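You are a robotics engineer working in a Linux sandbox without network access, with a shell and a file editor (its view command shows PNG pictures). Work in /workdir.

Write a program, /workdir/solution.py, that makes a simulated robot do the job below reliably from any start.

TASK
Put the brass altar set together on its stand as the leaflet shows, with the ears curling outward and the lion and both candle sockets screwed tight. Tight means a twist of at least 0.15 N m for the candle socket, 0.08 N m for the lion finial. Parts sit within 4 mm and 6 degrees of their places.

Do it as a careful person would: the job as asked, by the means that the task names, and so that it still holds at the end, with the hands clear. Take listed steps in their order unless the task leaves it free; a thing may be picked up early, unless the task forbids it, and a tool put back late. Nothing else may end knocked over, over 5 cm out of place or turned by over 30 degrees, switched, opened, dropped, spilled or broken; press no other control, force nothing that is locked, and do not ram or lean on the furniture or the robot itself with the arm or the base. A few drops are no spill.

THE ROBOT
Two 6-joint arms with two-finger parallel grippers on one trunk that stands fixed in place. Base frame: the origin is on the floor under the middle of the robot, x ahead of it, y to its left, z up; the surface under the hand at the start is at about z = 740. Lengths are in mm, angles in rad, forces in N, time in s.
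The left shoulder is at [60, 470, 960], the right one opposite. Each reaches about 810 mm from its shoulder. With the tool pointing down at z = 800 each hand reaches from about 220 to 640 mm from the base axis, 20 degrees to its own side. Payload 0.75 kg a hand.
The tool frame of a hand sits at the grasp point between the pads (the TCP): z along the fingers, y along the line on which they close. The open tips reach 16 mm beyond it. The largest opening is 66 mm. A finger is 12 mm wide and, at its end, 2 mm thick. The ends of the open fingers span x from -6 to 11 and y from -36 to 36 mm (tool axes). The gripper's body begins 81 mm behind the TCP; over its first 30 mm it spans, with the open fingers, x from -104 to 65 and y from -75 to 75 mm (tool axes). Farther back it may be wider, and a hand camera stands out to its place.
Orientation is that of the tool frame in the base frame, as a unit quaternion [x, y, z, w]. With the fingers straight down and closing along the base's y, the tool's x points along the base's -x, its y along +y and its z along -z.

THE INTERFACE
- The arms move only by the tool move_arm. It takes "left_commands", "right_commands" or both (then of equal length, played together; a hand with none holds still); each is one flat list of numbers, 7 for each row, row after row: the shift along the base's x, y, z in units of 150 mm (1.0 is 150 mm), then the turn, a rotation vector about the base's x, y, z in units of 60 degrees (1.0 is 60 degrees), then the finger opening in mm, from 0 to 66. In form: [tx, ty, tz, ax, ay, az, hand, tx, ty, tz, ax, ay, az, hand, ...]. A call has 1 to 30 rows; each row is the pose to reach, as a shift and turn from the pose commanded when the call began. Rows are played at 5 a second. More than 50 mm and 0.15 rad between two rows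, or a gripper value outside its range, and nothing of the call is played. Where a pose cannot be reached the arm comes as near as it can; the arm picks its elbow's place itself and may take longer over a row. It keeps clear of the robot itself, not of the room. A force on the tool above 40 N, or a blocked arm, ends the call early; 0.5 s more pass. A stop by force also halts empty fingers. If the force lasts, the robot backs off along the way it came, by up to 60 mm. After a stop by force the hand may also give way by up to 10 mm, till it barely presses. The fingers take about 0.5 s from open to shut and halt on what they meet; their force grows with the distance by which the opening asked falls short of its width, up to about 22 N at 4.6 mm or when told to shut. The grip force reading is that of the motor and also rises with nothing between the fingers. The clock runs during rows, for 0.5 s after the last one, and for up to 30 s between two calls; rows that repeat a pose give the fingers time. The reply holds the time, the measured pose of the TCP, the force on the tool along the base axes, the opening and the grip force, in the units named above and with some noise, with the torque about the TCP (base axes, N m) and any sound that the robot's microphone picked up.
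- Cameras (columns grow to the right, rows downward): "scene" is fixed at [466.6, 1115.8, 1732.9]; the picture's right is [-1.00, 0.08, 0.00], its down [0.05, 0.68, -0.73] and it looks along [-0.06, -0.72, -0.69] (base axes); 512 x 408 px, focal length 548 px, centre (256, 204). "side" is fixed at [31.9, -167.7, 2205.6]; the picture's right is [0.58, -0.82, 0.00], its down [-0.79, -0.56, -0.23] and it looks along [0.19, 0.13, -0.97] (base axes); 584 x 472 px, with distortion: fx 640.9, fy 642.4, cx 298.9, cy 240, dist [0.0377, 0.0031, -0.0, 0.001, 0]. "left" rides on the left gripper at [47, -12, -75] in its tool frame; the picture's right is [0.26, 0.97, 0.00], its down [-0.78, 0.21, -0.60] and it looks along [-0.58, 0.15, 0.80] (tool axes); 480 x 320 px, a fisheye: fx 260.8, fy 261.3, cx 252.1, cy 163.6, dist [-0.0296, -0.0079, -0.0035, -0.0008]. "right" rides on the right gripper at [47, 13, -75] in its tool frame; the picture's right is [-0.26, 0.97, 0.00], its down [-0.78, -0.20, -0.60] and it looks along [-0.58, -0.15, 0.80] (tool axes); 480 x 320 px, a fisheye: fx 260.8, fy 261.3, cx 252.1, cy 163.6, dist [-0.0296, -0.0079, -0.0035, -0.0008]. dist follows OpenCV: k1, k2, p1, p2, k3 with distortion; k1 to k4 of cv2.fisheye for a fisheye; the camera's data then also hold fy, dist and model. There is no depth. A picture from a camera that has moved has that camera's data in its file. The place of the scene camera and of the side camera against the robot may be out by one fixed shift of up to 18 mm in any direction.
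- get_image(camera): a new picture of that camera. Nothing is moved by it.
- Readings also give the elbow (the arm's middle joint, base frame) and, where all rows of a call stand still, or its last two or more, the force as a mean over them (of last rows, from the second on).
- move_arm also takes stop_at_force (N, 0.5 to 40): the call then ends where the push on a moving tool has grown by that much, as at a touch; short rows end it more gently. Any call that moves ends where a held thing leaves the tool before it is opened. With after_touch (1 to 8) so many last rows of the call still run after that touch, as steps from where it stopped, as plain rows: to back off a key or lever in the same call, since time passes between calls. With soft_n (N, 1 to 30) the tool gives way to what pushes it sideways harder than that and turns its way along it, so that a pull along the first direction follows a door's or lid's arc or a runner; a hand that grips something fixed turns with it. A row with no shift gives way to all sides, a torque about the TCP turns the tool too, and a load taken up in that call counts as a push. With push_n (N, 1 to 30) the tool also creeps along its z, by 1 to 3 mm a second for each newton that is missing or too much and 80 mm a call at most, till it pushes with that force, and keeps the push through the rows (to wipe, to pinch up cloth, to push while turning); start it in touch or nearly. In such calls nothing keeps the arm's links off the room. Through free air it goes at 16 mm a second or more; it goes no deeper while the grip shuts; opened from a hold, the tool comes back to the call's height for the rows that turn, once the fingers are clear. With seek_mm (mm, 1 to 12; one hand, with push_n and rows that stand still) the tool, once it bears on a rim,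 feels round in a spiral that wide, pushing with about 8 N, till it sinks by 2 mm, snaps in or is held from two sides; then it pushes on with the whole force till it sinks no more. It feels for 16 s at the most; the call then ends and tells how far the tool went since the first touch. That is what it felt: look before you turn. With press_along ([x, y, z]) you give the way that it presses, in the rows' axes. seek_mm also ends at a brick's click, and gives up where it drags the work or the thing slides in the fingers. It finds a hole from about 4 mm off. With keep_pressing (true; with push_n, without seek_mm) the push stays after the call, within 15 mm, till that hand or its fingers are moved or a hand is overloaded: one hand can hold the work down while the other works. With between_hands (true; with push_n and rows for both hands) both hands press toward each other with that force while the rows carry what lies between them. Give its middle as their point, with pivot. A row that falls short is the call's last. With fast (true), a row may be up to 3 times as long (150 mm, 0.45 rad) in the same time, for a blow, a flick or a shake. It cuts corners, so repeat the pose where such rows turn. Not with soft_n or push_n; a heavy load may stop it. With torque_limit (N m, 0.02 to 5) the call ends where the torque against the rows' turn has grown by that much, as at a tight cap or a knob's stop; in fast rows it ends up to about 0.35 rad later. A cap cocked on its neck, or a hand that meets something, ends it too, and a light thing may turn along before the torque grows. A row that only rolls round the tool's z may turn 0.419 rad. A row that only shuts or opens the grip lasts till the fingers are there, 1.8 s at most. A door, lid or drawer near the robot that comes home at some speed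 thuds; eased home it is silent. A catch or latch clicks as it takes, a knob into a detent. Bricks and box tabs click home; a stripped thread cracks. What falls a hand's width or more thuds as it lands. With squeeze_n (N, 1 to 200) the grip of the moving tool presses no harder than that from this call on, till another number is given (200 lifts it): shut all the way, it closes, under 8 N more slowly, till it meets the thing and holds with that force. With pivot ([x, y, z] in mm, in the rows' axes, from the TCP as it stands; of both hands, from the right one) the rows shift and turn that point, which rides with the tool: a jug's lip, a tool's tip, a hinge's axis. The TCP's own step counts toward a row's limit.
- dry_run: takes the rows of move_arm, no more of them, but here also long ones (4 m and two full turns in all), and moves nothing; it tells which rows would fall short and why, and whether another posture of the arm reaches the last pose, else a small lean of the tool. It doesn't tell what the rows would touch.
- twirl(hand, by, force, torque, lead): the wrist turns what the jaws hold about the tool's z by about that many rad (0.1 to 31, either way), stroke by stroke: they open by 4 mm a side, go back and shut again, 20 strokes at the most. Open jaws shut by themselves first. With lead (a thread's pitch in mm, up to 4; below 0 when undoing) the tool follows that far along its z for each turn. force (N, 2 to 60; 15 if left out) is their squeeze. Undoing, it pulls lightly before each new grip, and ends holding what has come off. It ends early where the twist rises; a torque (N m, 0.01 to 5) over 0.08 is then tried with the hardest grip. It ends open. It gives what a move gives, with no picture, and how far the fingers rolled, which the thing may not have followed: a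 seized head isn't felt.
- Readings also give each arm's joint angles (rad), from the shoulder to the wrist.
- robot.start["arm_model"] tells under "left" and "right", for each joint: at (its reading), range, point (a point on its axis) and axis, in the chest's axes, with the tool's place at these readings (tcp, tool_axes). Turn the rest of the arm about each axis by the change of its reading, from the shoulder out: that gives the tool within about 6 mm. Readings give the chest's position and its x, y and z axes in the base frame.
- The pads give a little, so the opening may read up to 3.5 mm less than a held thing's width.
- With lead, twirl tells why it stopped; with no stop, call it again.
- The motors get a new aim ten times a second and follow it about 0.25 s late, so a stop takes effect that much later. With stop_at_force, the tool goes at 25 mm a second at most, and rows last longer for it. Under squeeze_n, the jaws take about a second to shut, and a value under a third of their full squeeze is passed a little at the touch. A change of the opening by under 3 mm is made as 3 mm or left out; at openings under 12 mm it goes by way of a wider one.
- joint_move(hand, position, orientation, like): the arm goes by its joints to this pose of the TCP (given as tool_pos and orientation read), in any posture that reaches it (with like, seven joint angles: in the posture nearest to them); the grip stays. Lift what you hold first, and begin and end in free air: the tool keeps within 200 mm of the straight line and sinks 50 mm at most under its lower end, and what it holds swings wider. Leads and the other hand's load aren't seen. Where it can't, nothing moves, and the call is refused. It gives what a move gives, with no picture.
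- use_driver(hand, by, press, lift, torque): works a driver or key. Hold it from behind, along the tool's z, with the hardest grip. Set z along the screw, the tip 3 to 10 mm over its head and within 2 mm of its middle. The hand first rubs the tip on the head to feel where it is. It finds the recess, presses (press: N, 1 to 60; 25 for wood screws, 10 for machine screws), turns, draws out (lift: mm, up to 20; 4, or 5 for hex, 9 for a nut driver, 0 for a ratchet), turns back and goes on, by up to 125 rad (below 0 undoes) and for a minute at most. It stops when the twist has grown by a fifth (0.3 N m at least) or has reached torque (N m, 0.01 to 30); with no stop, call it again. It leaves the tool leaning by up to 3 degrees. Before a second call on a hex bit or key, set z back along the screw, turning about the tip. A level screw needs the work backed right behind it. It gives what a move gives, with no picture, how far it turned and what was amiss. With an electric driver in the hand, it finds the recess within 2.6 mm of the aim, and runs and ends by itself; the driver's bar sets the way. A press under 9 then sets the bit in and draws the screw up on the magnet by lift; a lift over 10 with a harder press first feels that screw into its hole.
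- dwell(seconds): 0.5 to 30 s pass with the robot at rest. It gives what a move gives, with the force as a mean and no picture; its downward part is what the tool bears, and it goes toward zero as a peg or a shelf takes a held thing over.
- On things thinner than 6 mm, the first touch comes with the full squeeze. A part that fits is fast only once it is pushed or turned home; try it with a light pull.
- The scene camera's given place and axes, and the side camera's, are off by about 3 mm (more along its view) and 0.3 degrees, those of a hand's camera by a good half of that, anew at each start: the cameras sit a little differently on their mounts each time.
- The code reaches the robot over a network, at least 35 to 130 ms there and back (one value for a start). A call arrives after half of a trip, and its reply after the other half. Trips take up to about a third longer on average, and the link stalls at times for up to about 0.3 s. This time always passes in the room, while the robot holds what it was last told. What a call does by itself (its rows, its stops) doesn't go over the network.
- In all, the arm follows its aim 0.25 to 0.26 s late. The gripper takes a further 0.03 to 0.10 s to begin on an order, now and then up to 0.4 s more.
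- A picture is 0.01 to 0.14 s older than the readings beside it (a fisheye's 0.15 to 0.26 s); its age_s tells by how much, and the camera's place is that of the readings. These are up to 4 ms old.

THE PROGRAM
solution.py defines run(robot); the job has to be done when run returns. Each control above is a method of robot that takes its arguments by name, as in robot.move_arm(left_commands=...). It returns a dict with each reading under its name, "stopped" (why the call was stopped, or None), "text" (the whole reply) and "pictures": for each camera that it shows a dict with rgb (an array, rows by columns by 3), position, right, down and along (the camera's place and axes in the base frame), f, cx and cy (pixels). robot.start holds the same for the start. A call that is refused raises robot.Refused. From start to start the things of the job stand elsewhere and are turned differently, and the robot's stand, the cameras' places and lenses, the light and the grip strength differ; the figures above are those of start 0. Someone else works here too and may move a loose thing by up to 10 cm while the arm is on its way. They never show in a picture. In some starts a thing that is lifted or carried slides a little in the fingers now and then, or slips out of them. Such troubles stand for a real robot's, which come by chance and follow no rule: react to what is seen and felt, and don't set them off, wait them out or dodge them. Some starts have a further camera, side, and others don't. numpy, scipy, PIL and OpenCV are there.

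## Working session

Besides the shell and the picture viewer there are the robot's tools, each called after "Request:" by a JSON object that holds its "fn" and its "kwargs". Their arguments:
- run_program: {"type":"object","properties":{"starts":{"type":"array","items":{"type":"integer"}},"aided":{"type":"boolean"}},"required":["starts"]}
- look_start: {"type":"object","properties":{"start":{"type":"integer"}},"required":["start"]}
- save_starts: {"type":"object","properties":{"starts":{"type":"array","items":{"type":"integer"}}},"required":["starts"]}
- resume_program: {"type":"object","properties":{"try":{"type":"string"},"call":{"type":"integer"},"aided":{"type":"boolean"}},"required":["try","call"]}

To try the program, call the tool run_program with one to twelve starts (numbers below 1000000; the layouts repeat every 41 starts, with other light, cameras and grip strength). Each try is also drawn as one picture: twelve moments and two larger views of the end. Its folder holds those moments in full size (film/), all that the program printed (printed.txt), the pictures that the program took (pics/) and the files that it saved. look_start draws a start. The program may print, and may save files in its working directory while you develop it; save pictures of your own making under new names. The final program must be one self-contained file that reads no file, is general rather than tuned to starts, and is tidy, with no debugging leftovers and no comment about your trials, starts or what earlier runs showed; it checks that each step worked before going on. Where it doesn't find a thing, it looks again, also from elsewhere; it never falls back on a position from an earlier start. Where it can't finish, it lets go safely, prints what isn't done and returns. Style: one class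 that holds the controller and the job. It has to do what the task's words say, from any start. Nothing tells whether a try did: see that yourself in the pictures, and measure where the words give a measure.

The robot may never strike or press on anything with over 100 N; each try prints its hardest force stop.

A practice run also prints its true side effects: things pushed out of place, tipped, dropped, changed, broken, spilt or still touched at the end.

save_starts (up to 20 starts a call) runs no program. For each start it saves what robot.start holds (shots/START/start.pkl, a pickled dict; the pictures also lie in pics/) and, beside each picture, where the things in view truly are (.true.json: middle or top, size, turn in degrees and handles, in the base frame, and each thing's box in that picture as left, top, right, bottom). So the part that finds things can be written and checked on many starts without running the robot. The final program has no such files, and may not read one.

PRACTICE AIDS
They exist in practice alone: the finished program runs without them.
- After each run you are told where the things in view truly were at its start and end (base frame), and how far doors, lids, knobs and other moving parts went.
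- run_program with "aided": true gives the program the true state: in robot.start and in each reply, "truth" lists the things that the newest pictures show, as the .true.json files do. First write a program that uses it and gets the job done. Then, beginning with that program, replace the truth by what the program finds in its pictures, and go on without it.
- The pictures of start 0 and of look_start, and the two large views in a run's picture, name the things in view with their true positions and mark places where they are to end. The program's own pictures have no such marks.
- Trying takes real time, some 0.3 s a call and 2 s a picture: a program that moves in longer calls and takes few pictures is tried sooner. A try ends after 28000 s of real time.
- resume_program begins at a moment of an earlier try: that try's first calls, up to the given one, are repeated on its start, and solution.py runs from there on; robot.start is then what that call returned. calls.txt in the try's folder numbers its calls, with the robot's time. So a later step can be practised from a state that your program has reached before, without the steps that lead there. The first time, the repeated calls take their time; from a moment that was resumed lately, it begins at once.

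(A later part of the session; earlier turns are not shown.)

Request:
{"fn": "run_program", "kwargs": {"starts": [63,64,65,66,67,68,69,70,72,73,74,76], "aided": true}}

```text
start 63: the program ran to its end; ended at 2136 s after 1068 calls; force stops 0; side effects: none; picture: runs/035_start63/film.png
truly, at the start (base frame, mm): altar stand middle [464.0, 67.0, 755.0], turned -91.0 degrees; candlestick foot middle [661.0, 301.0, 822.0], turned -46.0 degrees; brass baluster middle [580.0, 180.0, 763.0], turned -139.0 degrees; wax catcher middle [329.0, 222.0, 753.0], turned -32.0 degrees; brass sleeve middle [390.0, 467.0, 760.0], turned -111.0 degrees; altar candle middle [356.0, -267.0, 781.0], turned -99.0 degrees; candlestick foot middle [592.0, -332.0, 822.0], turned 71.0 degrees; brass baluster middle [607.0, -118.0, 763.0], turned 46.0 degrees; wax catcher middle [533.0, -445.0, 753.0], turned 86.0 degrees; brass sleeve middle [334.0, 110.0, 760.0], turned 100.0 degrees; altar candle middle [332.0, -425.0, 781.0], turned -99.0 degrees; brass incense burner middle [430.0, 379.0, 791.0], turned -1.0 degrees; burner ear middle [347.0, -326.0, 787.0], turned -99.0 degrees; burner ear middle [339.0, -381.0, 787.0], turned -99.0 degrees; burner lid middle [533.0, -222.0, 761.0], turned 23.0 degrees; candle socket middle [345.0, -34.0, 756.0], turned 79.0 degrees
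truly, at the end (base frame, mm): altar stand middle [464.0, 67.0, 755.0], turned -91.0 degrees; candlestick foot middle [465.0, 204.0, 846.0], turned 141.0 degrees; brass baluster middle [464.0, 204.0, 829.0], turned 61.0 degrees; wax catcher middle [464.0, 204.0, 865.0], turned 151.0 degrees; brass sleeve middle [465.0, 204.0, 898.0], turned 45.0 degrees; altar candle middle [462.0, -73.0, 969.0], turned -32.0 degrees; candlestick foot middle [462.0, -73.0, 846.0], turned 55.0 degrees; brass baluster middle [463.0, -73.0, 829.0], turned 21.0 degrees; wax catcher middle [463.0, -74.0, 865.0], turned 67.0 degrees; brass sleeve middle [463.0, -73.0, 898.0], turned 38.0 degrees; altar candle middle [465.0, 204.0, 969.0], turned -17.0 degrees; brass incense burner middle [464.0, 67.0, 815.0], turned -91.0 degrees; burner ear middle [466.0, 139.0, 865.0], turned 89.0 degrees; burner ear middle [463.0, -4.0, 865.0], turned -91.0 degrees; burner lid middle [464.0, 68.0, 881.0], turned 86.0 degrees; candle socket middle [462.0, -73.0, 934.0], turned 1.0 degrees
The lion went down 6.01 turns and took 0.22 N m.
The socket went down 4.00 turns and took 0.23 N m.
The socket went down 4.00 turns and took 0.27 N m.
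The altar set is together.
wall 4712 in calls 4452

start 64: the program ran to its end; ended at 2035 s after 986 calls; force stops 0; side effects: none; picture: runs/035_start64/film.png
truly, at the start (base frame, mm): altar stand middle [451.0, 10.0, 755.0], turned -90.0 degrees; candlestick foot middle [310.0, 158.0, 822.0], turned -30.0 degrees; brass baluster middle [406.0, 279.0, 763.0], turned -31.0 degrees; wax catcher middle [707.0, 248.0, 753.0], turned -68.0 degrees; brass sleeve middle [356.0, 347.0, 760.0], turned 134.0 degrees; altar candle middle [296.0, -283.0, 781.0], turned -92.0 degrees; candlestick foot middle [429.0, -271.0, 822.0], turned -98.0 degrees; brass baluster middle [551.0, -422.0, 763.0], turned 163.0 degrees; wax catcher middle [400.0, -379.0, 753.0], turned -84.0 degrees; brass sleeve middle [280.0, 9.0, 760.0], turned 58.0 degrees; altar candle middle [291.0, -443.0, 781.0], turned -92.0 degrees; brass incense burner middle [627.0, 90.0, 791.0], turned 21.0 degrees; burner ear middle [294.0, -342.0, 787.0], turned -92.0 degrees; burner ear middle [293.0, -398.0, 787.0], turned -92.0 degrees; burner lid middle [308.0, -120.0, 761.0], turned -124.0 degrees; candle socket middle [301.0, 255.0, 756.0], turned 75.0 degrees
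truly, at the end (base frame, mm): altar stand middle [451.0, 11.0, 755.0], turned -90.0 degrees; candlestick foot middle [450.0, 150.0, 846.0], turned 179.0 degrees; brass baluster middle [450.0, 150.0, 829.0], turned -113.0 degrees; wax catcher middle [450.0, 149.0, 865.0], turned 95.0 degrees; brass sleeve middle [450.0, 150.0, 898.0], turned -47.0 degrees; altar candle middle [450.0, 149.0, 969.0], turned -165.0 degrees; candlestick foot middle [450.0, -126.0, 846.0], turned -124.0 degrees; brass baluster middle [451.0, -127.0, 829.0], turned -156.0 degrees; wax catcher middle [450.0, -126.0, 865.0], turned -82.0 degrees; brass sleeve middle [451.0, -127.0, 898.0], turned -28.0 degrees; altar candle middle [450.0, -126.0, 969.0], turned -179.0 degrees; brass incense burner middle [451.0, 10.0, 815.0], turned -91.0 degrees; burner ear middle [453.0, 82.0, 865.0], turned 89.0 degrees; burner ear middle [450.0, -61.0, 865.0], turned -91.0 degrees; burner lid middle [451.0, 11.0, 881.0], turned -94.0 degrees; candle socket middle [450.0, 150.0, 934.0], turned -95.0 degrees
Setback: the lion slipped out of the fingers.
The lion went down 6.01 turns and took 0.56 N m.
Setback: the foot slid through the fingers.
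The socket went down 4.00 turns and took 0.30 N m.
The socket went down 4.00 turns and took 0.33 N m.
The altar set is together.
wall 4328 in calls 4076

start 65: the program ran to its end; ended at 1966 s after 904 calls; force stops 0; side effects: none; picture: runs/035_start65/film.png
truly, at the start (base frame, mm): altar stand middle [414.0, 99.0, 755.0], turned -90.0 degrees; candlestick foot middle [289.0, 407.0, 822.0], turned -87.0 degrees; brass baluster middle [468.0, 440.0, 763.0], turned 80.0 degrees; wax catcher middle [235.0, 292.0, 753.0], turned -73.0 degrees; brass sleeve middle [355.0, 553.0, 760.0], turned 6.0 degrees; altar candle middle [235.0, -95.0, 781.0], turned -87.0 degrees; candlestick foot middle [557.0, 29.0, 822.0], turned -111.0 degrees; brass baluster middle [550.0, -112.0, 763.0], turned -23.0 degrees; wax catcher middle [574.0, -359.0, 753.0], turned -40.0 degrees; brass sleeve middle [270.0, 20.0, 760.0], turned -130.0 degrees; altar candle middle [242.0, -254.0, 781.0], turned -87.0 degrees; brass incense burner middle [611.0, 306.0, 791.0], turned -92.0 degrees; burner ear middle [237.0, -154.0, 787.0], turned -87.0 degrees; burner ear middle [240.0, -210.0, 787.0], turned -87.0 degrees; burner lid middle [379.0, -246.0, 761.0], turned 23.0 degrees; candle socket middle [279.0, -33.0, 756.0], turned 171.0 degrees
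truly, at the end (base frame, mm): altar stand middle [414.0, 99.0, 755.0], turned -90.0 degrees; candlestick foot middle [417.0, 238.0, 846.0], turned 10.0 degrees; brass baluster middle [417.0, 238.0, 829.0], turned -43.0 degrees; wax catcher middle [416.0, 238.0, 865.0], turned 130.0 degrees; brass sleeve middle [417.0, 238.0, 898.0], turned 83.0 degrees; altar candle middle [417.0, 237.0, 969.0], turned -31.0 degrees; candlestick foot middle [413.0, -39.0, 846.0], turned -152.0 degrees; brass baluster middle [413.0, -39.0, 829.0], turned -92.0 degrees; wax catcher middle [413.0, -40.0, 865.0], turned -97.0 degrees; brass sleeve middle [413.0, -39.0, 898.0], turned 12.0 degrees; altar candle middle [413.0, -39.0, 969.0], turned -46.0 degrees; brass incense burner middle [414.0, 99.0, 815.0], turned -92.0 degrees; burner ear middle [416.0, 170.0, 865.0], turned 88.0 degrees; burner ear middle [412.0, 27.0, 865.0], turned -92.0 degrees; burner lid middle [414.0, 99.0, 881.0], turned -94.0 degrees; candle socket middle [417.0, 238.0, 934.0], turned -16.0 degrees
The lion went down 6.01 turns and took 0.56 N m.
Setback: the sleeve slipped out of the fingers.
The socket went down 3.99 turns and took 0.29 N m.
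The socket went down 4.00 turns and took 0.32 N m.
The altar set is together.
wall 4278 in calls 4023

start 66: the program ran to its end; ended at 1984 s after 923 calls; force stops 0; side effects: none; picture: runs/035_start66/film.png
truly, at the start (base frame, mm): altar stand middle [366.0, 151.0, 755.0], turned -91.0 degrees; candlestick foot middle [564.0, 572.0, 822.0], turned -177.0 degrees; brass baluster middle [332.0, 448.0, 763.0], turned -19.0 degrees; wax catcher middle [241.0, 373.0, 753.0], turned 83.0 degrees; brass sleeve middle [266.0, 526.0, 760.0], turned -88.0 degrees; altar candle middle [220.0, -30.0, 781.0], turned -90.0 degrees; candlestick foot middle [450.0, -186.0, 822.0], turned -169.0 degrees; brass baluster middle [468.0, -85.0, 763.0], turned 79.0 degrees; wax catcher middle [252.0, -367.0, 753.0], turned 40.0 degrees; brass sleeve middle [441.0, -301.0, 760.0], turned 57.0 degrees; altar candle middle [221.0, -190.0, 781.0], turned -90.0 degrees; brass incense burner middle [638.0, 223.0, 791.0], turned 5.0 degrees; burner ear middle [221.0, -89.0, 787.0], turned -90.0 degrees; burner ear middle [221.0, -145.0, 787.0], turned -90.0 degrees; burner lid middle [318.0, -147.0, 761.0], turned 117.0 degrees; candle socket middle [302.0, 591.0, 756.0], turned 121.0 degrees
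truly, at the end (base frame, mm): altar stand middle [367.0, 150.0, 755.0], turned -91.0 degrees; candlestick foot middle [371.0, 289.0, 846.0], turned 50.0 degrees; brass baluster middle [371.0, 290.0, 829.0], turned -108.0 degrees; wax catcher middle [371.0, 289.0, 865.0], turned 24.0 degrees; brass sleeve middle [371.0, 289.0, 898.0], turned 129.0 degrees; altar candle middle [372.0, 289.0, 969.0], turned -107.0 degrees; candlestick foot middle [365.0, 13.0, 846.0], turned 48.0 degrees; brass baluster middle [364.0, 13.0, 829.0], turned -100.0 degrees; wax catcher middle [364.0, 13.0, 865.0], turned 135.0 degrees; brass sleeve middle [364.0, 13.0, 898.0], turned -106.0 degrees; altar candle middle [365.0, 13.0, 969.0], turned 43.0 degrees; brass incense burner middle [367.0, 150.0, 815.0], turned -93.0 degrees; burner ear middle [364.0, 79.0, 865.0], turned -93.0 degrees; burner ear middle [370.0, 222.0, 865.0], turned 87.0 degrees; burner lid middle [367.0, 149.0, 881.0], turned 85.0 degrees; candle socket middle [371.0, 289.0, 934.0], turned -56.0 degrees
The lion went down 6.01 turns and took 0.52 N m.
The socket went down 4.00 turns and took 0.33 N m.
The socket went down 4.00 turns and took 0.23 N m.
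The altar set is together.
wall 4361 in calls 4087

start 67: the program ran to its end; ended at 2512 s after 1052 calls; force stops 0; side effects: none; picture: runs/035_start67/film.png
truly, at the start (base frame, mm): altar stand middle [409.0, 154.0, 755.0], turned 93.0 degrees; candlestick foot middle [258.0, 41.0, 822.0], turned 27.0 degrees; brass baluster middle [434.0, 558.0, 763.0], turned 93.0 degrees; wax catcher middle [560.0, 257.0, 753.0], turned 177.0 degrees; brass sleeve middle [380.0, 551.0, 760.0], turned 179.0 degrees; altar candle middle [281.0, -180.0, 781.0], turned -98.0 degrees; candlestick foot middle [538.0, -120.0, 822.0], turned 15.0 degrees; brass baluster middle [452.0, -414.0, 763.0], turned -110.0 degrees; wax catcher middle [542.0, -284.0, 753.0], turned -168.0 degrees; brass sleeve middle [437.0, -98.0, 760.0], turned 96.0 degrees; altar candle middle [259.0, -339.0, 781.0], turned -98.0 degrees; brass incense burner middle [256.0, 446.0, 791.0], turned 58.0 degrees; burner ear middle [273.0, -239.0, 787.0], turned -98.0 degrees; burner ear middle [265.0, -294.0, 787.0], turned -98.0 degrees; burner lid middle [408.0, -210.0, 761.0], turned -80.0 degrees; candle socket middle [229.0, 281.0, 756.0], turned 153.0 degrees
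truly, at the end (base frame, mm): altar stand middle [409.0, 154.0, 755.0], turned 93.0 degrees; candlestick foot middle [258.0, 41.0, 822.0], turned 27.0 degrees; brass baluster middle [434.0, 558.0, 763.0], turned 93.0 degrees; wax catcher middle [560.0, 257.0, 753.0], turned 177.0 degrees; brass sleeve middle [380.0, 551.0, 760.0], turned 179.0 degrees; altar candle middle [281.0, -180.0, 781.0], turned -98.0 degrees; candlestick foot middle [538.0, -120.0, 822.0], turned 15.0 degrees; brass baluster middle [452.0, -414.0, 763.0], turned -110.0 degrees; wax catcher middle [542.0, -284.0, 753.0], turned -168.0 degrees; brass sleeve middle [437.0, -98.0, 760.0], turned 96.0 degrees; altar candle middle [259.0, -338.0, 781.0], turned -98.0 degrees; brass incense burner middle [409.0, 153.0, 815.0], turned -87.0 degrees; burner ear middle [405.0, 225.0, 865.0], turned 93.0 degrees; burner ear middle [414.0, 82.0, 865.0], turned -87.0 degrees; burner lid middle [409.0, 152.0, 881.0], turned -86.0 degrees; candle socket middle [229.0, 281.0, 756.0], turned 153.0 degrees
Setback: the lid is no longer where it was.
Setback: the lion doesn't go in.
Setback: the lion isn't to be seen.
Setback: the lion isn't to be seen.
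Setback: the lion isn't to be seen.
Setback: the fingers missed the lion.
Setback: the lion is no longer where it was.
Setback: the lion isn't to be seen.
Setback: the lion isn't to be seen.
Setback: the lion isn't to be seen.
Setback: the lion isn't to be seen.
Setback: the lion isn't to be seen.
Setback: the lion isn't to be seen.
Setback: the lion isn't to be seen.
Not done: lion, foot, foot, baluster, baluster, catcher, catcher, sleeve, sleeve, socket, socket, candle, candle.
wall 3071 in calls 2568

start 68: the program ran to its end; ended at 2258 s after 1110 calls; force stops 0; side effects: none; picture: runs/035_start68/film.png
truly, at the start (base frame, mm): altar stand middle [465.0, 50.0, 755.0], turned -90.0 degrees; candlestick foot middle [604.0, 216.0, 822.0], turned 121.0 degrees; brass baluster middle [325.0, 316.0, 763.0], turned 79.0 degrees; wax catcher middle [491.0, 374.0, 753.0], turned -154.0 degrees; brass sleeve middle [280.0, 148.0, 760.0], turned -141.0 degrees; altar candle middle [322.0, -193.0, 781.0], turned -100.0 degrees; candlestick foot middle [600.0, -115.0, 822.0], turned 164.0 degrees; brass baluster middle [498.0, -398.0, 763.0], turned 40.0 degrees; wax catcher middle [369.0, -473.0, 753.0], turned -20.0 degrees; brass sleeve middle [294.0, 71.0, 760.0], turned 171.0 degrees; altar candle middle [294.0, -351.0, 781.0], turned -100.0 degrees; brass incense burner middle [671.0, 359.0, 791.0], turned 115.0 degrees; burner ear middle [311.0, -251.0, 787.0], turned -100.0 degrees; burner ear middle [302.0, -306.0, 787.0], turned -100.0 degrees; burner lid middle [542.0, -242.0, 761.0], turned -150.0 degrees; candle socket middle [563.0, 118.0, 756.0], turned 82.0 degrees
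truly, at the end (base frame, mm): altar stand middle [465.0, 50.0, 755.0], turned -90.0 degrees; candlestick foot middle [466.0, 189.0, 846.0], turned 69.0 degrees; brass baluster middle [467.0, 188.0, 829.0], turned 179.0 degrees; wax catcher middle [467.0, 188.0, 865.0], turned 107.0 degrees; brass sleeve middle [467.0, 189.0, 898.0], turned -163.0 degrees; altar candle middle [466.0, 189.0, 969.0], turned -61.0 degrees; candlestick foot middle [464.0, -87.0, 846.0], turned 116.0 degrees; brass baluster middle [465.0, -88.0, 829.0], turned -42.0 degrees; wax catcher middle [464.0, -88.0, 865.0], turned -86.0 degrees; brass sleeve middle [465.0, -88.0, 898.0], turned 79.0 degrees; altar candle middle [465.0, -87.0, 969.0], turned -134.0 degrees; brass incense burner middle [465.0, 51.0, 815.0], turned 90.0 degrees; burner ear middle [464.0, 123.0, 865.0], turned 90.0 degrees; burner ear middle [464.0, -20.0, 865.0], turned -90.0 degrees; burner lid middle [465.0, 51.0, 881.0], turned -93.0 degrees; candle socket middle [466.0, 189.0, 934.0], turned 59.0 degrees
Setback: the ear doesn't go in.
Setback: the ear doesn't go in.
The lion went down 6.01 turns and took 0.50 N m.
The socket went down 4.00 turns and took 0.31 N m.
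The socket went down 3.94 turns and took 0.25 N m.
The altar set is together.
wall 5033 in calls 4740

start 69: the program ran to its end; ended at 2017 s after 972 calls; force stops 0; side effects: none; picture: runs/035_start69/film.png
truly, at the start (base frame, mm): altar stand middle [512.0, 188.0, 755.0], turned -91.0 degrees; candlestick foot middle [646.0, 260.0, 822.0], turned 68.0 degrees; brass baluster middle [410.0, 465.0, 763.0], turned -117.0 degrees; wax catcher middle [385.0, 596.0, 753.0], turned -73.0 degrees; brass sleeve middle [312.0, 302.0, 760.0], turned 90.0 degrees; altar candle middle [398.0, -87.0, 781.0], turned -101.0 degrees; candlestick foot middle [632.0, 17.0, 822.0], turned 79.0 degrees; brass baluster middle [636.0, -97.0, 763.0], turned 154.0 degrees; wax catcher middle [626.0, -249.0, 753.0], turned 96.0 degrees; brass sleeve middle [370.0, -10.0, 760.0], turned 70.0 degrees; altar candle middle [369.0, -244.0, 781.0], turned -101.0 degrees; brass incense burner middle [653.0, 496.0, 791.0], turned -135.0 degrees; burner ear middle [387.0, -145.0, 787.0], turned -101.0 degrees; burner ear middle [377.0, -200.0, 787.0], turned -101.0 degrees; burner lid middle [540.0, -113.0, 761.0], turned -12.0 degrees; candle socket middle [412.0, 107.0, 756.0], turned 35.0 degrees
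truly, at the end (base frame, mm): altar stand middle [512.0, 188.0, 755.0], turned -91.0 degrees; candlestick foot middle [515.0, 327.0, 846.0], turned -18.0 degrees; brass baluster middle [515.0, 326.0, 829.0], turned -159.0 degrees; wax catcher middle [514.0, 327.0, 865.0], turned 155.0 degrees; brass sleeve middle [514.0, 327.0, 898.0], turned 32.0 degrees; altar candle middle [515.0, 327.0, 969.0], turned -46.0 degrees; candlestick foot middle [508.0, 49.0, 846.0], turned 55.0 degrees; brass baluster middle [508.0, 49.0, 829.0], turned 87.0 degrees; wax catcher middle [508.0, 50.0, 865.0], turned 12.0 degrees; brass sleeve middle [508.0, 50.0, 898.0], turned 1.0 degrees; altar candle middle [508.0, 49.0, 969.0], turned -1.0 degrees; brass incense burner middle [512.0, 188.0, 815.0], turned 88.0 degrees; burner ear middle [509.0, 116.0, 865.0], turned -92.0 degrees; burner ear middle [515.0, 259.0, 865.0], turned 88.0 degrees; burner lid middle [512.0, 189.0, 881.0], turned 85.0 degrees; candle socket middle [515.0, 327.0, 934.0], turned 112.0 degrees
The lion went down 6.01 turns and took 0.31 N m.
The socket went down 4.00 turns and took 0.32 N m.
The socket went down 3.99 turns and took 0.25 N m.
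The altar set is together.
wall 4472 in calls 4232

start 70: the program ran to its end; ended at 2091 s after 965 calls; force stops 0; side effects: none; picture: runs/035_start70/film.png
truly, at the start (base frame, mm): altar stand middle [418.0, 141.0, 755.0], turned -89.0 degrees; candlestick foot middle [546.0, 217.0, 822.0], turned 149.0 degrees; brass baluster middle [307.0, 262.0, 763.0], turned 110.0 degrees; wax catcher middle [258.0, 356.0, 753.0], turned -4.0 degrees; brass sleeve middle [446.0, 433.0, 760.0], turned -84.0 degrees; altar candle middle [259.0, -118.0, 781.0], turned -94.0 degrees; candlestick foot middle [418.0, -115.0, 822.0], turned 35.0 degrees; brass baluster middle [570.0, -166.0, 763.0], turned 98.0 degrees; wax catcher middle [504.0, -325.0, 753.0], turned 147.0 degrees; brass sleeve middle [573.0, 105.0, 760.0], turned 25.0 degrees; altar candle middle [246.0, -277.0, 781.0], turned -94.0 degrees; brass incense burner middle [395.0, 542.0, 791.0], turned 99.0 degrees; burner ear middle [254.0, -177.0, 787.0], turned -94.0 degrees; burner ear middle [250.0, -233.0, 787.0], turned -94.0 degrees; burner lid middle [242.0, 74.0, 761.0], turned -116.0 degrees; candle socket middle [304.0, 465.0, 756.0], turned 94.0 degrees
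truly, at the end (base frame, mm): altar stand middle [418.0, 141.0, 755.0], turned -89.0 degrees; candlestick foot middle [417.0, 280.0, 846.0], turned 78.0 degrees; brass baluster middle [417.0, 280.0, 829.0], turned 179.0 degrees; wax catcher middle [417.0, 281.0, 865.0], turned -106.0 degrees; brass sleeve middle [417.0, 280.0, 898.0], turned 160.0 degrees; altar candle middle [418.0, 280.0, 969.0], turned -60.0 degrees; candlestick foot middle [420.0, 1.0, 846.0], turned -79.0 degrees; brass baluster middle [421.0, 1.0, 829.0], turned 138.0 degrees; wax catcher middle [420.0, 1.0, 865.0], turned 74.0 degrees; brass sleeve middle [421.0, 1.0, 898.0], turned -120.0 degrees; altar candle middle [421.0, 1.0, 969.0], turned 41.0 degrees; brass incense burner middle [418.0, 141.0, 815.0], turned -91.0 degrees; burner ear middle [420.0, 212.0, 865.0], turned 89.0 degrees; burner ear middle [417.0, 69.0, 865.0], turned -91.0 degrees; burner lid middle [418.0, 141.0, 881.0], turned -94.0 degrees; candle socket middle [417.0, 280.0, 934.0], turned -39.0 degrees
The lion went down 6.01 turns and took 0.45 N m.
Setback: the baluster slipped out of the fingers.
The socket went down 4.00 turns and took 0.31 N m.
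The socket went down 4.00 turns and took 0.28 N m.
The altar set is together.
wall 4723 in calls 4428

start 72: the program ran to its end; ended at 2137 s after 998 calls; force stops 0; side effects: none; picture: runs/035_start72/film.png
truly, at the start (base frame, mm): altar stand middle [488.0, 32.0, 755.0], turned -91.0 degrees; candlestick foot middle [678.0, 88.0, 822.0], turned 130.0 degrees; brass baluster middle [353.0, 275.0, 763.0], turned 44.0 degrees; wax catcher middle [460.0, 439.0, 753.0], turned -159.0 degrees; brass sleeve middle [371.0, 149.0, 760.0], turned -26.0 degrees; altar candle middle [324.0, -270.0, 781.0], turned -89.0 degrees; candlestick foot middle [594.0, -263.0, 822.0], turned -166.0 degrees; brass baluster middle [491.0, -343.0, 763.0], turned -13.0 degrees; wax catcher middle [530.0, -442.0, 753.0], turned 172.0 degrees; brass sleeve middle [348.0, 214.0, 760.0], turned 14.0 degrees; altar candle middle [328.0, -430.0, 781.0], turned -89.0 degrees; brass incense burner middle [606.0, 404.0, 791.0], turned 58.0 degrees; burner ear middle [326.0, -329.0, 787.0], turned -89.0 degrees; burner ear middle [327.0, -385.0, 787.0], turned -89.0 degrees; burner lid middle [463.0, -232.0, 761.0], turned -47.0 degrees; candle socket middle [536.0, 275.0, 756.0], turned -12.0 degrees
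truly, at the end (base frame, mm): altar stand middle [488.0, 32.0, 755.0], turned -91.0 degrees; candlestick foot middle [491.0, 171.0, 846.0], turned -20.0 degrees; brass baluster middle [490.0, 170.0, 829.0], turned 74.0 degrees; wax catcher middle [491.0, 170.0, 865.0], turned 53.0 degrees; brass sleeve middle [486.0, -105.0, 898.0], turned -108.0 degrees; altar candle middle [490.0, 171.0, 971.0], turned 165.0 degrees; candlestick foot middle [485.0, -105.0, 846.0], turned 169.0 degrees; brass baluster middle [486.0, -105.0, 829.0], turned -99.0 degrees; wax catcher middle [486.0, -105.0, 865.0], turned 159.0 degrees; brass sleeve middle [491.0, 170.0, 898.0], turned -55.0 degrees; altar candle middle [486.0, -105.0, 969.0], turned -106.0 degrees; brass incense burner middle [488.0, 31.0, 815.0], turned -92.0 degrees; burner ear middle [490.0, 103.0, 865.0], turned 88.0 degrees; burner ear middle [486.0, -40.0, 865.0], turned -92.0 degrees; burner lid middle [488.0, 32.0, 881.0], turned 86.0 degrees; candle socket middle [491.0, 171.0, 934.0], turned -58.0 degrees
The lion went down 6.01 turns and took 0.40 N m.
The socket went down 3.94 turns and took 0.26 N m.
Setback: the socket is no longer where it was.
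The socket went down 4.00 turns and took 0.31 N m.
The altar set is together.
wall 4718 in calls 4439

start 73: the program ran to its end; ended at 736 s after 363 calls; force stops 0; side effects: none; picture: runs/035_start73/film.png
truly, at the start (base frame, mm): altar stand middle [398.0, 116.0, 755.0], turned -94.0 degrees; candlestick foot middle [324.0, 472.0, 822.0], turned -23.0 degrees; brass baluster middle [404.0, 359.0, 763.0], turned -107.0 degrees; wax catcher middle [250.0, 229.0, 753.0], turned -79.0 degrees; brass sleeve middle [557.0, 216.0, 760.0], turned 115.0 degrees; altar candle middle [227.0, -173.0, 781.0], turned -91.0 degrees; candlestick foot middle [503.0, -183.0, 822.0], turned -18.0 degrees; brass baluster middle [556.0, -315.0, 763.0], turned -94.0 degrees; wax catcher middle [454.0, -372.0, 753.0], turned 87.0 degrees; brass sleeve middle [257.0, -77.0, 760.0], turned -169.0 degrees; altar candle middle [225.0, -333.0, 781.0], turned -91.0 degrees; brass incense burner middle [620.0, 506.0, 791.0], turned 180.0 degrees; burner ear middle [226.0, -232.0, 787.0], turned -91.0 degrees; burner ear middle [226.0, -288.0, 787.0], turned -91.0 degrees; burner lid middle [527.0, 136.0, 761.0], turned -73.0 degrees; candle socket middle [264.0, 342.0, 756.0], turned 1.0 degrees
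truly, at the end (base frame, mm): altar stand middle [398.0, 116.0, 755.0], turned -94.0 degrees; candlestick foot middle [324.0, 472.0, 822.0], turned -23.0 degrees; brass baluster middle [404.0, 359.0, 763.0], turned -107.0 degrees; wax catcher middle [250.0, 229.0, 753.0], turned -79.0 degrees; brass sleeve middle [557.0, 216.0, 760.0], turned 115.0 degrees; altar candle middle [225.0, -171.0, 781.0], turned -91.0 degrees; candlestick foot middle [503.0, -183.0, 822.0], turned -18.0 degrees; brass baluster middle [556.0, -315.0, 763.0], turned -94.0 degrees; wax catcher middle [454.0, -372.0, 753.0], turned 87.0 degrees; brass sleeve middle [257.0, -77.0, 760.0], turned -169.0 degrees; altar candle middle [223.0, -331.0, 781.0], turned -90.0 degrees; brass incense burner middle [398.0, 116.0, 815.0], turned 86.0 degrees; burner ear middle [403.0, 187.0, 865.0], turned 84.0 degrees; burner ear middle [392.0, 45.0, 865.0], turned -94.0 degrees; burner lid middle [398.0, 115.0, 881.0], turned -94.0 degrees; candle socket middle [264.0, 342.0, 756.0], turned 1.0 degrees
Not done: lion, foot, foot, baluster, baluster, catcher, catcher, sleeve, sleeve, socket, socket, candle, candle.
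wall 1275 in calls 1015

start 74: the program ran to its end; ended at 2034 s after 1002 calls; force stops 0; side effects: none; picture: runs/035_start74/film.png
truly, at the start (base frame, mm): altar stand middle [461.0, 44.0, 755.0], turned -93.0 degrees; candlestick foot middle [277.0, 222.0, 822.0], turned 0.0 degrees; brass baluster middle [269.0, 322.0, 763.0], turned 47.0 degrees; wax catcher middle [622.0, 160.0, 753.0], turned 74.0 degrees; brass sleeve middle [320.0, 145.0, 760.0], turned 94.0 degrees; altar candle middle [286.0, -256.0, 781.0], turned -90.0 degrees; candlestick foot middle [544.0, -282.0, 822.0], turned 93.0 degrees; brass baluster middle [625.0, -317.0, 763.0], turned -173.0 degrees; wax catcher middle [473.0, -470.0, 753.0], turned -58.0 degrees; brass sleeve middle [433.0, 270.0, 760.0], turned 77.0 degrees; altar candle middle [285.0, -416.0, 781.0], turned -90.0 degrees; brass incense burner middle [653.0, 403.0, 791.0], turned 156.0 degrees; burner ear middle [286.0, -315.0, 787.0], turned -90.0 degrees; burner ear middle [286.0, -371.0, 787.0], turned -90.0 degrees; burner lid middle [454.0, -312.0, 761.0], turned 96.0 degrees; candle socket middle [442.0, 326.0, 756.0], turned 109.0 degrees
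truly, at the end (base frame, mm): altar stand middle [462.0, 44.0, 755.0], turned -93.0 degrees; candlestick foot middle [468.0, 182.0, 846.0], turned -111.0 degrees; brass baluster middle [468.0, 182.0, 829.0], turned -13.0 degrees; wax catcher middle [468.0, 182.0, 865.0], turned -40.0 degrees; brass sleeve middle [455.0, -94.0, 898.0], turned 26.0 degrees; altar candle middle [468.0, 182.0, 969.0], turned 145.0 degrees; candlestick foot middle [454.0, -94.0, 846.0], turned 66.0 degrees; brass baluster middle [455.0, -94.0, 829.0], turned -49.0 degrees; wax catcher middle [455.0, -94.0, 865.0], turned -108.0 degrees; brass sleeve middle [468.0, 182.0, 898.0], turned 2.0 degrees; altar candle middle [455.0, -93.0, 969.0], turned -167.0 degrees; brass incense burner middle [462.0, 43.0, 815.0], turned 86.0 degrees; burner ear middle [467.0, 115.0, 865.0], turned 86.0 degrees; burner ear middle [457.0, -28.0, 865.0], turned -94.0 degrees; burner lid middle [461.0, 44.0, 881.0], turned 83.0 degrees; candle socket middle [468.0, 182.0, 934.0], turned -63.0 degrees
The lion went down 6.01 turns and took 0.60 N m.
The socket went down 4.00 turns and took 0.25 N m.
The socket went down 3.96 turns and took 0.26 N m.
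The altar set is together.
wall 4511 in calls 4245

start 76: the program ran to its end; ended at 2067 s after 961 calls; force stops 0; side effects: none; picture: runs/035_start76/film.png
truly, at the start (base frame, mm): altar stand middle [461.0, 226.0, 755.0], turned -95.0 degrees; candlestick foot middle [314.0, 186.0, 822.0], turned -89.0 degrees; brass baluster middle [496.0, 585.0, 763.0], turned -86.0 degrees; wax catcher middle [398.0, 496.0, 753.0], turned -108.0 degrees; brass sleeve middle [307.0, 557.0, 760.0], turned -3.0 degrees; altar candle middle [302.0, -130.0, 781.0], turned -89.0 degrees; candlestick foot middle [542.0, -206.0, 822.0], turned -7.0 degrees; brass baluster middle [404.0, -49.0, 763.0], turned -152.0 degrees; wax catcher middle [405.0, -393.0, 753.0], turned -103.0 degrees; brass sleeve middle [439.0, -231.0, 760.0], turned 51.0 degrees; altar candle middle [304.0, -290.0, 781.0], turned -89.0 degrees; brass incense burner middle [636.0, 339.0, 791.0], turned -66.0 degrees; burner ear middle [303.0, -189.0, 787.0], turned -89.0 degrees; burner ear middle [303.0, -245.0, 787.0], turned -89.0 degrees; burner lid middle [566.0, -105.0, 761.0], turned 93.0 degrees; candle socket middle [343.0, 8.0, 756.0], turned -1.0 degrees
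truly, at the end (base frame, mm): altar stand middle [461.0, 226.0, 755.0], turned -95.0 degrees; candlestick foot middle [473.0, 365.0, 846.0], turned 157.0 degrees; brass baluster middle [473.0, 365.0, 829.0], turned 174.0 degrees; wax catcher middle [473.0, 365.0, 865.0], turned 178.0 degrees; brass sleeve middle [473.0, 365.0, 898.0], turned -136.0 degrees; altar candle middle [473.0, 365.0, 969.0], turned -35.0 degrees; candlestick foot middle [447.0, 88.0, 846.0], turned -109.0 degrees; brass baluster middle [447.0, 88.0, 829.0], turned 164.0 degrees; wax catcher middle [447.0, 88.0, 865.0], turned 93.0 degrees; brass sleeve middle [447.0, 88.0, 898.0], turned -172.0 degrees; altar candle middle [448.0, 88.0, 970.0], turned -170.0 degrees; brass incense burner middle [461.0, 226.0, 815.0], turned -96.0 degrees; burner ear middle [469.0, 298.0, 865.0], turned 84.0 degrees; burner ear middle [453.0, 155.0, 865.0], turned -96.0 degrees; burner lid middle [461.0, 226.0, 881.0], turned 81.0 degrees; candle socket middle [473.0, 365.0, 934.0], turned -38.0 degrees
The lion went down 6.00 turns and took 0.46 N m.
Setback: the catcher slipped out of the fingers.
The socket went down 4.00 turns and took 0.28 N m.
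The socket went down 4.00 turns and took 0.28 N m.
The altar set is together.
wall 4577 in calls 4298
```

```bash
cd /workdir; grep -n "lion" runs/035_start73/said.txt | head -3; awk '/lion/{f=1} f' runs/035_start73/said.txt | cut -c1-150 | head -110
```

```text
49:== 154 t=338 cpu=53 lion
50:[154] leg lion left cost 6.51 pitch 114.0 width 52 relay
51:[156] near lion 0.65 0.77 moved [-0.02  0.09 -0.11 -0.12  0.02  0.23]
== 154 t=338 cpu=53 lion
[154] leg lion left cost 6.51 pitch 114.0 width 52 relay
[156] near lion 0.65 0.77 moved [-0.02  0.09 -0.11 -0.12  0.02  0.23]
[159] at 0.53 0.71 off [ 0.19  0.18  0.32 -0.79 -0.23 -0.8 ]
[161] gap 31.1 of 52 moved [-0.14  0.18  0.12]
[163] held 0.6 in hand [-0.03 -0.38  0.29 -0.09 -0.48 -1.08] gap 31.1
[172] hover [-1.04  1.32  3.22] lean 97.4
[174] lowered off [ 2.    0.21 -1.35] lean 97.5 press 0.0 F [-1.32  0.61  2.96] proof 0.59
[177] left off [ 0.32 -0.2  -0.86 -2.06 -1.25  0.92] proof 0.61
== 177 t=391 cpu=60 lion
[177] leg lion left cost 1.5 pitch 50.0 width 27.6 
[180] near lion 0.57 0.73 moved [-0.12 -0.03 -0.21  0.06  0.44 -0.32]
[182] at 0.3 0.57 off [-0.22 -0.47  0.15 -1.86 -0.1  -0.09]
[184] gap 28.1 of 27.6 moved [0.2  0.24 0.18]
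[186] held 0.37 in hand [-0.03 -0.65  0.87  0.17 -0.63  1.15] gap 28.1
== 186 t=408 cpu=62 lion
[186] leg lion left cost 4.53 pitch 50.0 width 27.6 relay
[192] hover [-1.31  0.64  3.46] lean 97.2
[194] lowered off [-0.99  0.62 -0.84] lean 97.1 press 0.0 F [-6.92 -1.22  4.26] proof 0.27
[197] left off [-1.09  0.06  0.35  0.57 -0.54  0.63] proof 0.57
== 197 t=429 cpu=67 lion
[197] leg lion left cost 1.53 pitch 50.0 width 27.6 
[199] near lion 0.56 0.81 moved [ 0.08  0.06 -0.05 -0.03 -0.06 -0.04]
[201] at 0.36 0.6 off [ 0.01  0.44 -0.49 -1.45 -1.37 -0.47]
[204] gap 28.1 of 27.6 moved [-0.4   0.18  0.09]
[206] held 0.41 in hand [ 0.66 -0.81  0.04  0.19 -0.68  1.85] gap 28.1
== 206 t=440 cpu=68 lion
[206] leg lion left cost 4.36 pitch 51.0 width 27.6 relay
[214] hover [-0.22  0.71  3.43] lean 97.8
[216] lowered off [-0.01  0.21 -0.72] lean 96.9 press 0.0 F [-4.55  1.84  4.52] proof 0.33
[219] left off [-1.32  0.07 -0.82 -0.07 -0.31 -0.06] proof 0.63
== 219 t=471 cpu=74 lion
[219] leg lion left cost 1.5 pitch 50.0 width 27.6 
[221] near lion 0.62 0.79 moved [ 0.04 -0.01  0.19 -0.16 -0.12 -0.03]
[223] at 0.38 0.54 off [-0.72  0.18  0.23 -1.79  0.71 -1.01]
[226] gap 27.9 of 27.6 moved [-0.07 -1.16 -1.06]
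[228] held 0.39 in hand [ 0.2   2.52  2.74 -0.23 -0.5   2.58] gap 27.9
== 228 t=483 cpu=75 lion
[228] leg lion left cost 4.59 pitch 50.0 width 27.6 relay
[234] hover [-0.23  1.31  3.65] lean 97.4
[236] lowered off [ 0.8   1.09 -0.32] lean 97.5 press 0.0 F [-5.28  1.17  4.33] proof 0.32
[239] left off [-1.05 -0.19  0.47  0.57 -0.61 -1.75] proof 0.72
== 239 t=502 cpu=80 lion
[239] leg lion left cost 1.56 pitch 60.0 width 27.6 
[241] near lion 0.62 0.83 moved [ 0.13 -0.31 -0.34  0.05 -0.19 -0.69]
[243] at 0.43 0.53 off [ 0.31  0.13 -0.15 -1.22  0.52 -0.45]
[246] gap 27.9 of 27.6 moved [-0.23 -0.17 -0.44]
[248] held 0.47 in hand [ 0.17 -0.36  0.13  0.25 -0.27  1.5 ] gap 27.9
== 248 t=514 cpu=81 lion
[248] leg lion left cost 4.35 pitch 60.0 width 27.6 relay
[254] hover [0.3  0.4  4.62] lean 97.2
[256] lowered off [ 0.33  0.95 -0.21] lean 97.2 press 0.0 F [-7.06  1.63  3.81] proof 0.38
[259] left off [-0.55 -0.39 -0.87  0.6  -0.58 -1.04] proof 0.61
== 259 t=533 cpu=86 lion
[259] leg lion left cost 1.52 pitch 50.0 width 27.6 
[261] near lion 0.6 0.83 moved [-0.21 -0.05 -0.07 -0.06  0.05  0.18]
[263] at 0.35 0.48 off [-0.46 -0.38  0.3  -0.33  0.35 -0.16]
[264] gap 27.9 of 27.6 moved [ 1.   -0.29  0.68]
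[266] held 0.39 in hand [ 0.48  0.93  1.76 -0.03  0.1   0.78] gap 27.9
== 266 t=543 cpu=87 lion
[266] leg lion left cost 4.58 pitch 50.0 width 27.6 relay
[274] hover [-0.5 -0.6  3.9] lean 97.8
[276] lowered off [ 0.08 -0.85 -0.7 ] lean 97.3 press 0.0 F [-2.9  -0.05  4.62] proof 0.24
[279] left off [-0.43  1.07  0.84 -1.91 -0.36 -0.39] proof 0.68
== 279 t=576 cpu=93 lion
[279] leg lion left cost 1.51 pitch 50.0 width 27.6 
[281] near lion 0.62 0.78 moved [-0.26  0.26  0.18 -0.07  0.02  0.03]
[283] at 0.24 0.41 off [-1.24  0.08  0.45 -1.38 -0.6  -1.36]
[285] gap 28.1 of 27.6 moved [-0.06 -0.15 -0.07]
[287] held 0.3 in hand [ 0.67 -0.89  1.33  0.07 -0.32  1.36] gap 28.1
== 287 t=587 cpu=95 lion
[287] leg lion left cost 4.53 pitch 51.0 width 27.6 relay
[293] hover [-0.2  -0.26  3.64] lean 97.4
[295] lowered off [ 0.5  -0.37 -0.69] lean 97.3 press 0.0 F [-7.26 -0.34  3.76] proof 0.25
[298] left off [-0.68 -0.03  0.45 -0.55 -0.5  -0.05] proof 0.61
== 298 t=608 cpu=100 lion
[298] leg lion left cost 1.53 pitch 50.0 width 27.6 
[300] near lion 0.54 0.82 moved [-0.09 -0.13 -0.07  0.11 -0.11 -0.19]
[302] at 0.36 0.56 off [ 0.01  0.42 -0.51 -0.89 -0.77 -1.2 ]
[304] gap 27.9 of 27.6 moved [-0.08  0.18 -0.1 ]
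[306] held 0.38 in hand [ 0.24  0.13  0.3   0.05 -0.38  1.5 ] gap 27.9
== 306 t=619 cpu=102 lion
[306] leg lion left cost 4.62 pitch 50.0 width 27.6 relay
[313] hover [ 0.22 -0.28  3.27] lean 97.3
[315] lowered off [ 0.5   0.5  -0.82] lean 97.0 press 0.0 F [-7.54  1.64  5.82] proof 0.29
[318] left off [-1.24  0.73 -0.72 -0.23 -0.97 -1.21] proof 0.69
== 318 t=646 cpu=108 lion
[318] leg lion left cost 1.42 pitch 60.0 width 27.6 
[320] near lion 0.6 0.79 moved [ 0.36 -0.15 -0.08 -0.06 -0.55 -0.44]
[322] at 0.37 0.54 off [-0.18  0.23 -0.28 -0.29 -0.18 -0.75]
[323] gap 28.1 of 27.6 moved [-1.31  0.09  1.15]
[325] held 0.4 in hand [ 0.3  -0.54  1.49  0.22 -0.37  1.94] gap 28.1
== 325 t=656 cpu=109 lion
[325] leg lion left cost 4.0 pitch 60.0 width 27.6 relay
[332] hover [-0.2   1.04  3.35] lean 97.3
[334] lowered off [0.97 0.45 0.02] lean 97.3 press 0.0 F [-10.08   2.64   3.  ] proof 0.33
[337] left off [-0.27  0.11 -0.37 -0.71 -1.03 -2.  ] proof 0.51
== 337 t=677 cpu=115 lion
[337] leg lion left cost 1.36 pitch 60.0 width 27.6 
[339] near lion 0.55 0.79 moved [ 0.38 -0.15  0.13 -0.19 -0.44 -0.37]
[341] at 0.36 0.63 off [-0.15 -0.59  0.1  -2.59  0.27  0.6 ]
[344] gap 28.1 of 27.6 moved [ 0.99  0.88 -0.33]
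[346] held 0.38 in hand [ 0.22  1.18  1.13 -0.16  0.7  -0.87] gap 28.1
[353] view 0.39 0.21 236.0 cos 0.13 changed [-0.18  0.16 -0.87]
[355] hover [0.28 0.47 1.86] lean 0.9
[357] lowered off [ 0.34 -0.11  6.67] lean 0.4 press 0.0 F [0.36 0.31 3.49] proof 0.38
[361] left off [-0.19 -0.    0.59  0.09  0.04  6.07] proof 0.53
== 363 t=736 cpu=121 end
```

```bash
cd /workdir; awk '/lion/{f=1} f' runs/035_start67/said.txt | cut -c1-150 | head -120
```

```text
== 177 t=388 cpu=59 lion
[177] leg lion left cost 6.59 pitch 88.0 width 52 relay
[179] near lion 0.47 0.72 moved [-0.02 -0.3   0.16 -0.29 -0.04  0.1 ]
[182] at 0.39 0.64 off [-0.28 -0.49 -0.37 -0.46  0.82 -1.15]
[185] gap 30.7 of 52 moved [-0.34  0.42  0.15]
[187] held -0.11 in hand [-0.34  0.11 -0.3  -1.06  0.54  0.61] gap 30.7
[195] hover [-0.69 -1.54  1.99] lean 97.3
[197] lowered off [ 0.47 -1.09 -0.41] lean 97.5 press 0.0 F [-6.85  0.49  6.46] proof -0.07
[200] left off [ 0.27 -1.56 -0.14  0.49 -0.09  0.26] proof -0.1
[200] lost lion [528.85 440.89 756.17]
== 200 t=429 cpu=66 lion
[206] found lion [545.79 436.95 755.57] lean 97
== 206 t=441 cpu=67 lion
[206] leg lion left cost 1.71 pitch 60.0 width 27.6 
[208] near lion 0.63 0.77 moved [-0.69  0.85  1.94 -0.65 -0.34 -0.46]
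[210] at 0.36 0.51 off [ 0.03  0.11 -0.46  2.27  0.25 -1.37]
[212] gap 27.9 of 27.6 moved [-0.55 -0.1   0.26]
[214] held 0.39 in hand [-0.1   0.01  1.26  0.53  0.54  0.05] gap 27.9
[222] view 0.34 0.23 238.0 cos -0.03 changed [ 0.13  0.14 -0.73]
[224] hover [0.3  0.67 2.27] lean 0.2
[226] hover [ 0.02 -1.54  3.33] lean 0.1
[228] hover [-0.09  0.07  2.25] lean 0.3
[230] lowered off [ 0.47 -2.18  8.46] lean 0.5 press 0.0 F [-2.04  1.74  6.21] proof 0.35
[237] view 0.34 0.16 263.0 cos 0.4 changed [ 0.96 -0.11 -0.6 ]
[239] hover [ 0.47 -0.44  1.66] lean 0.3
[241] hover [-0.36 -1.97  4.03] lean 0.7
[243] hover [ 0.2  -0.61  3.53] lean 0.1
[245] lowered off [ 0.48 -2.72  8.37] lean 0.9 press 0.0 F [-1.86  1.1   4.87] proof 0.31
[251] hover [ 0.18 -1.15  3.4 ] lean 0.1
[253] hover [ 0.27 -1.49  3.46] lean 0.1
[255] hover [ 0.35 -1.48  3.56] lean 0.3
[257] hover [-0.17 -0.76  2.88] lean 0.2
[259] hover [-0.04 -1.02  2.45] lean 0.3
[261] hover [ 0.4  -1.12  3.19] lean 0.3
[263] lowered off [ 1.58 -1.88  9.02] lean 0.7 press 0.0 F [-2.95  2.19  6.79] proof 0.35
[268] hover [ 0.08 -1.85  2.51] lean 0.4
[270] hover [ 0.41 -0.21  2.07] lean 0.2
[272] lowered off [ 2.37 -2.28  9.19] lean 0.7 press 0.0 F [-1.42  1.14  5.7 ] proof 0.35
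[273] SETBACK the lion doesn't go in
== 274 t=550 cpu=83 lion
[277] load 0.21 moved [ 1.06  1.5  -1.56]
[277] leg lion left cost 2.58 pitch 62.0 width 27.6 
[284] view 0.35 0.13 235.0 cos 0.27 changed [ 0.59  0.04 -0.65]
[286] hover [ 0.2  -0.18  2.62] lean 0.8
[288] lowered off [-0.35 -3.1   6.88] lean 1.8 press 0.0 F [-1.02  1.52  3.54] proof 0.13
[292] left off [-0.49 -0.22 -0.32 -1.55  0.74  6.35] proof -0.05
[295] checked lion -0.02 [-0.25 -2.45  6.34] 0.1
[297] checked lion -0.09 [ 0.01 -2.43  6.14] 0.1
[297] lost lion [418.2  148.66 901.23]
== 297 t=604 cpu=92 lion
[364] SETBACK the lion isn't to be seen
== 364 t=775 cpu=123 lion
[432] SETBACK the lion isn't to be seen
== 432 t=956 cpu=153 lion
[500] SETBACK the lion isn't to be seen
== 500 t=1126 cpu=178 lion
[551] found lion [579.87 138.59 754.75] lean 89
== 551 t=1245 cpu=197 lion
[551] leg lion left cost 6.35 pitch 122.0 width 52 relay
[553] near lion 0.33 0.37 moved [ 1.41 -3.15  0.61 -0.48  0.47 -0.54]
[556] at 0.19 0.38 off [-0.13 -0.93  0.3   0.04  0.84 -0.8 ]
[559] gap 17.4 of 52 moved [-0.94 -0.62 -0.2 ]
[559] SETBACK the fingers missed the lion
== 561 t=1268 cpu=201 lion
[561] leg lion left cost 6.5 pitch 124.0 width 52 relay
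[563] near lion 0.09 0.23 moved [-0.04 -2.47  0.08 -0.33 -0.03  0.  ]
[563] lost lion [580.06 139.24 754.38]
[563] SETBACK the lion is no longer where it was
== 563 t=1273 cpu=205 lion
[632] SETBACK the lion isn't to be seen
== 632 t=1442 cpu=228 lion
[703] SETBACK the lion isn't to be seen
== 703 t=1633 cpu=250 lion
[771] SETBACK the lion isn't to be seen
== 771 t=1800 cpu=274 lion
[838] SETBACK the lion isn't to be seen
== 838 t=1965 cpu=300 lion
[909] SETBACK the lion isn't to be seen
== 909 t=2148 cpu=325 lion
[976] SETBACK the lion isn't to be seen
== 976 t=2316 cpu=346 lion
[1043] SETBACK the lion isn't to be seen
== 1043 t=2483 cpu=371 lion
[1051] found lion [579.09 135.97 755.55] lean 87
== 1052 t=2512 cpu=373 end
```

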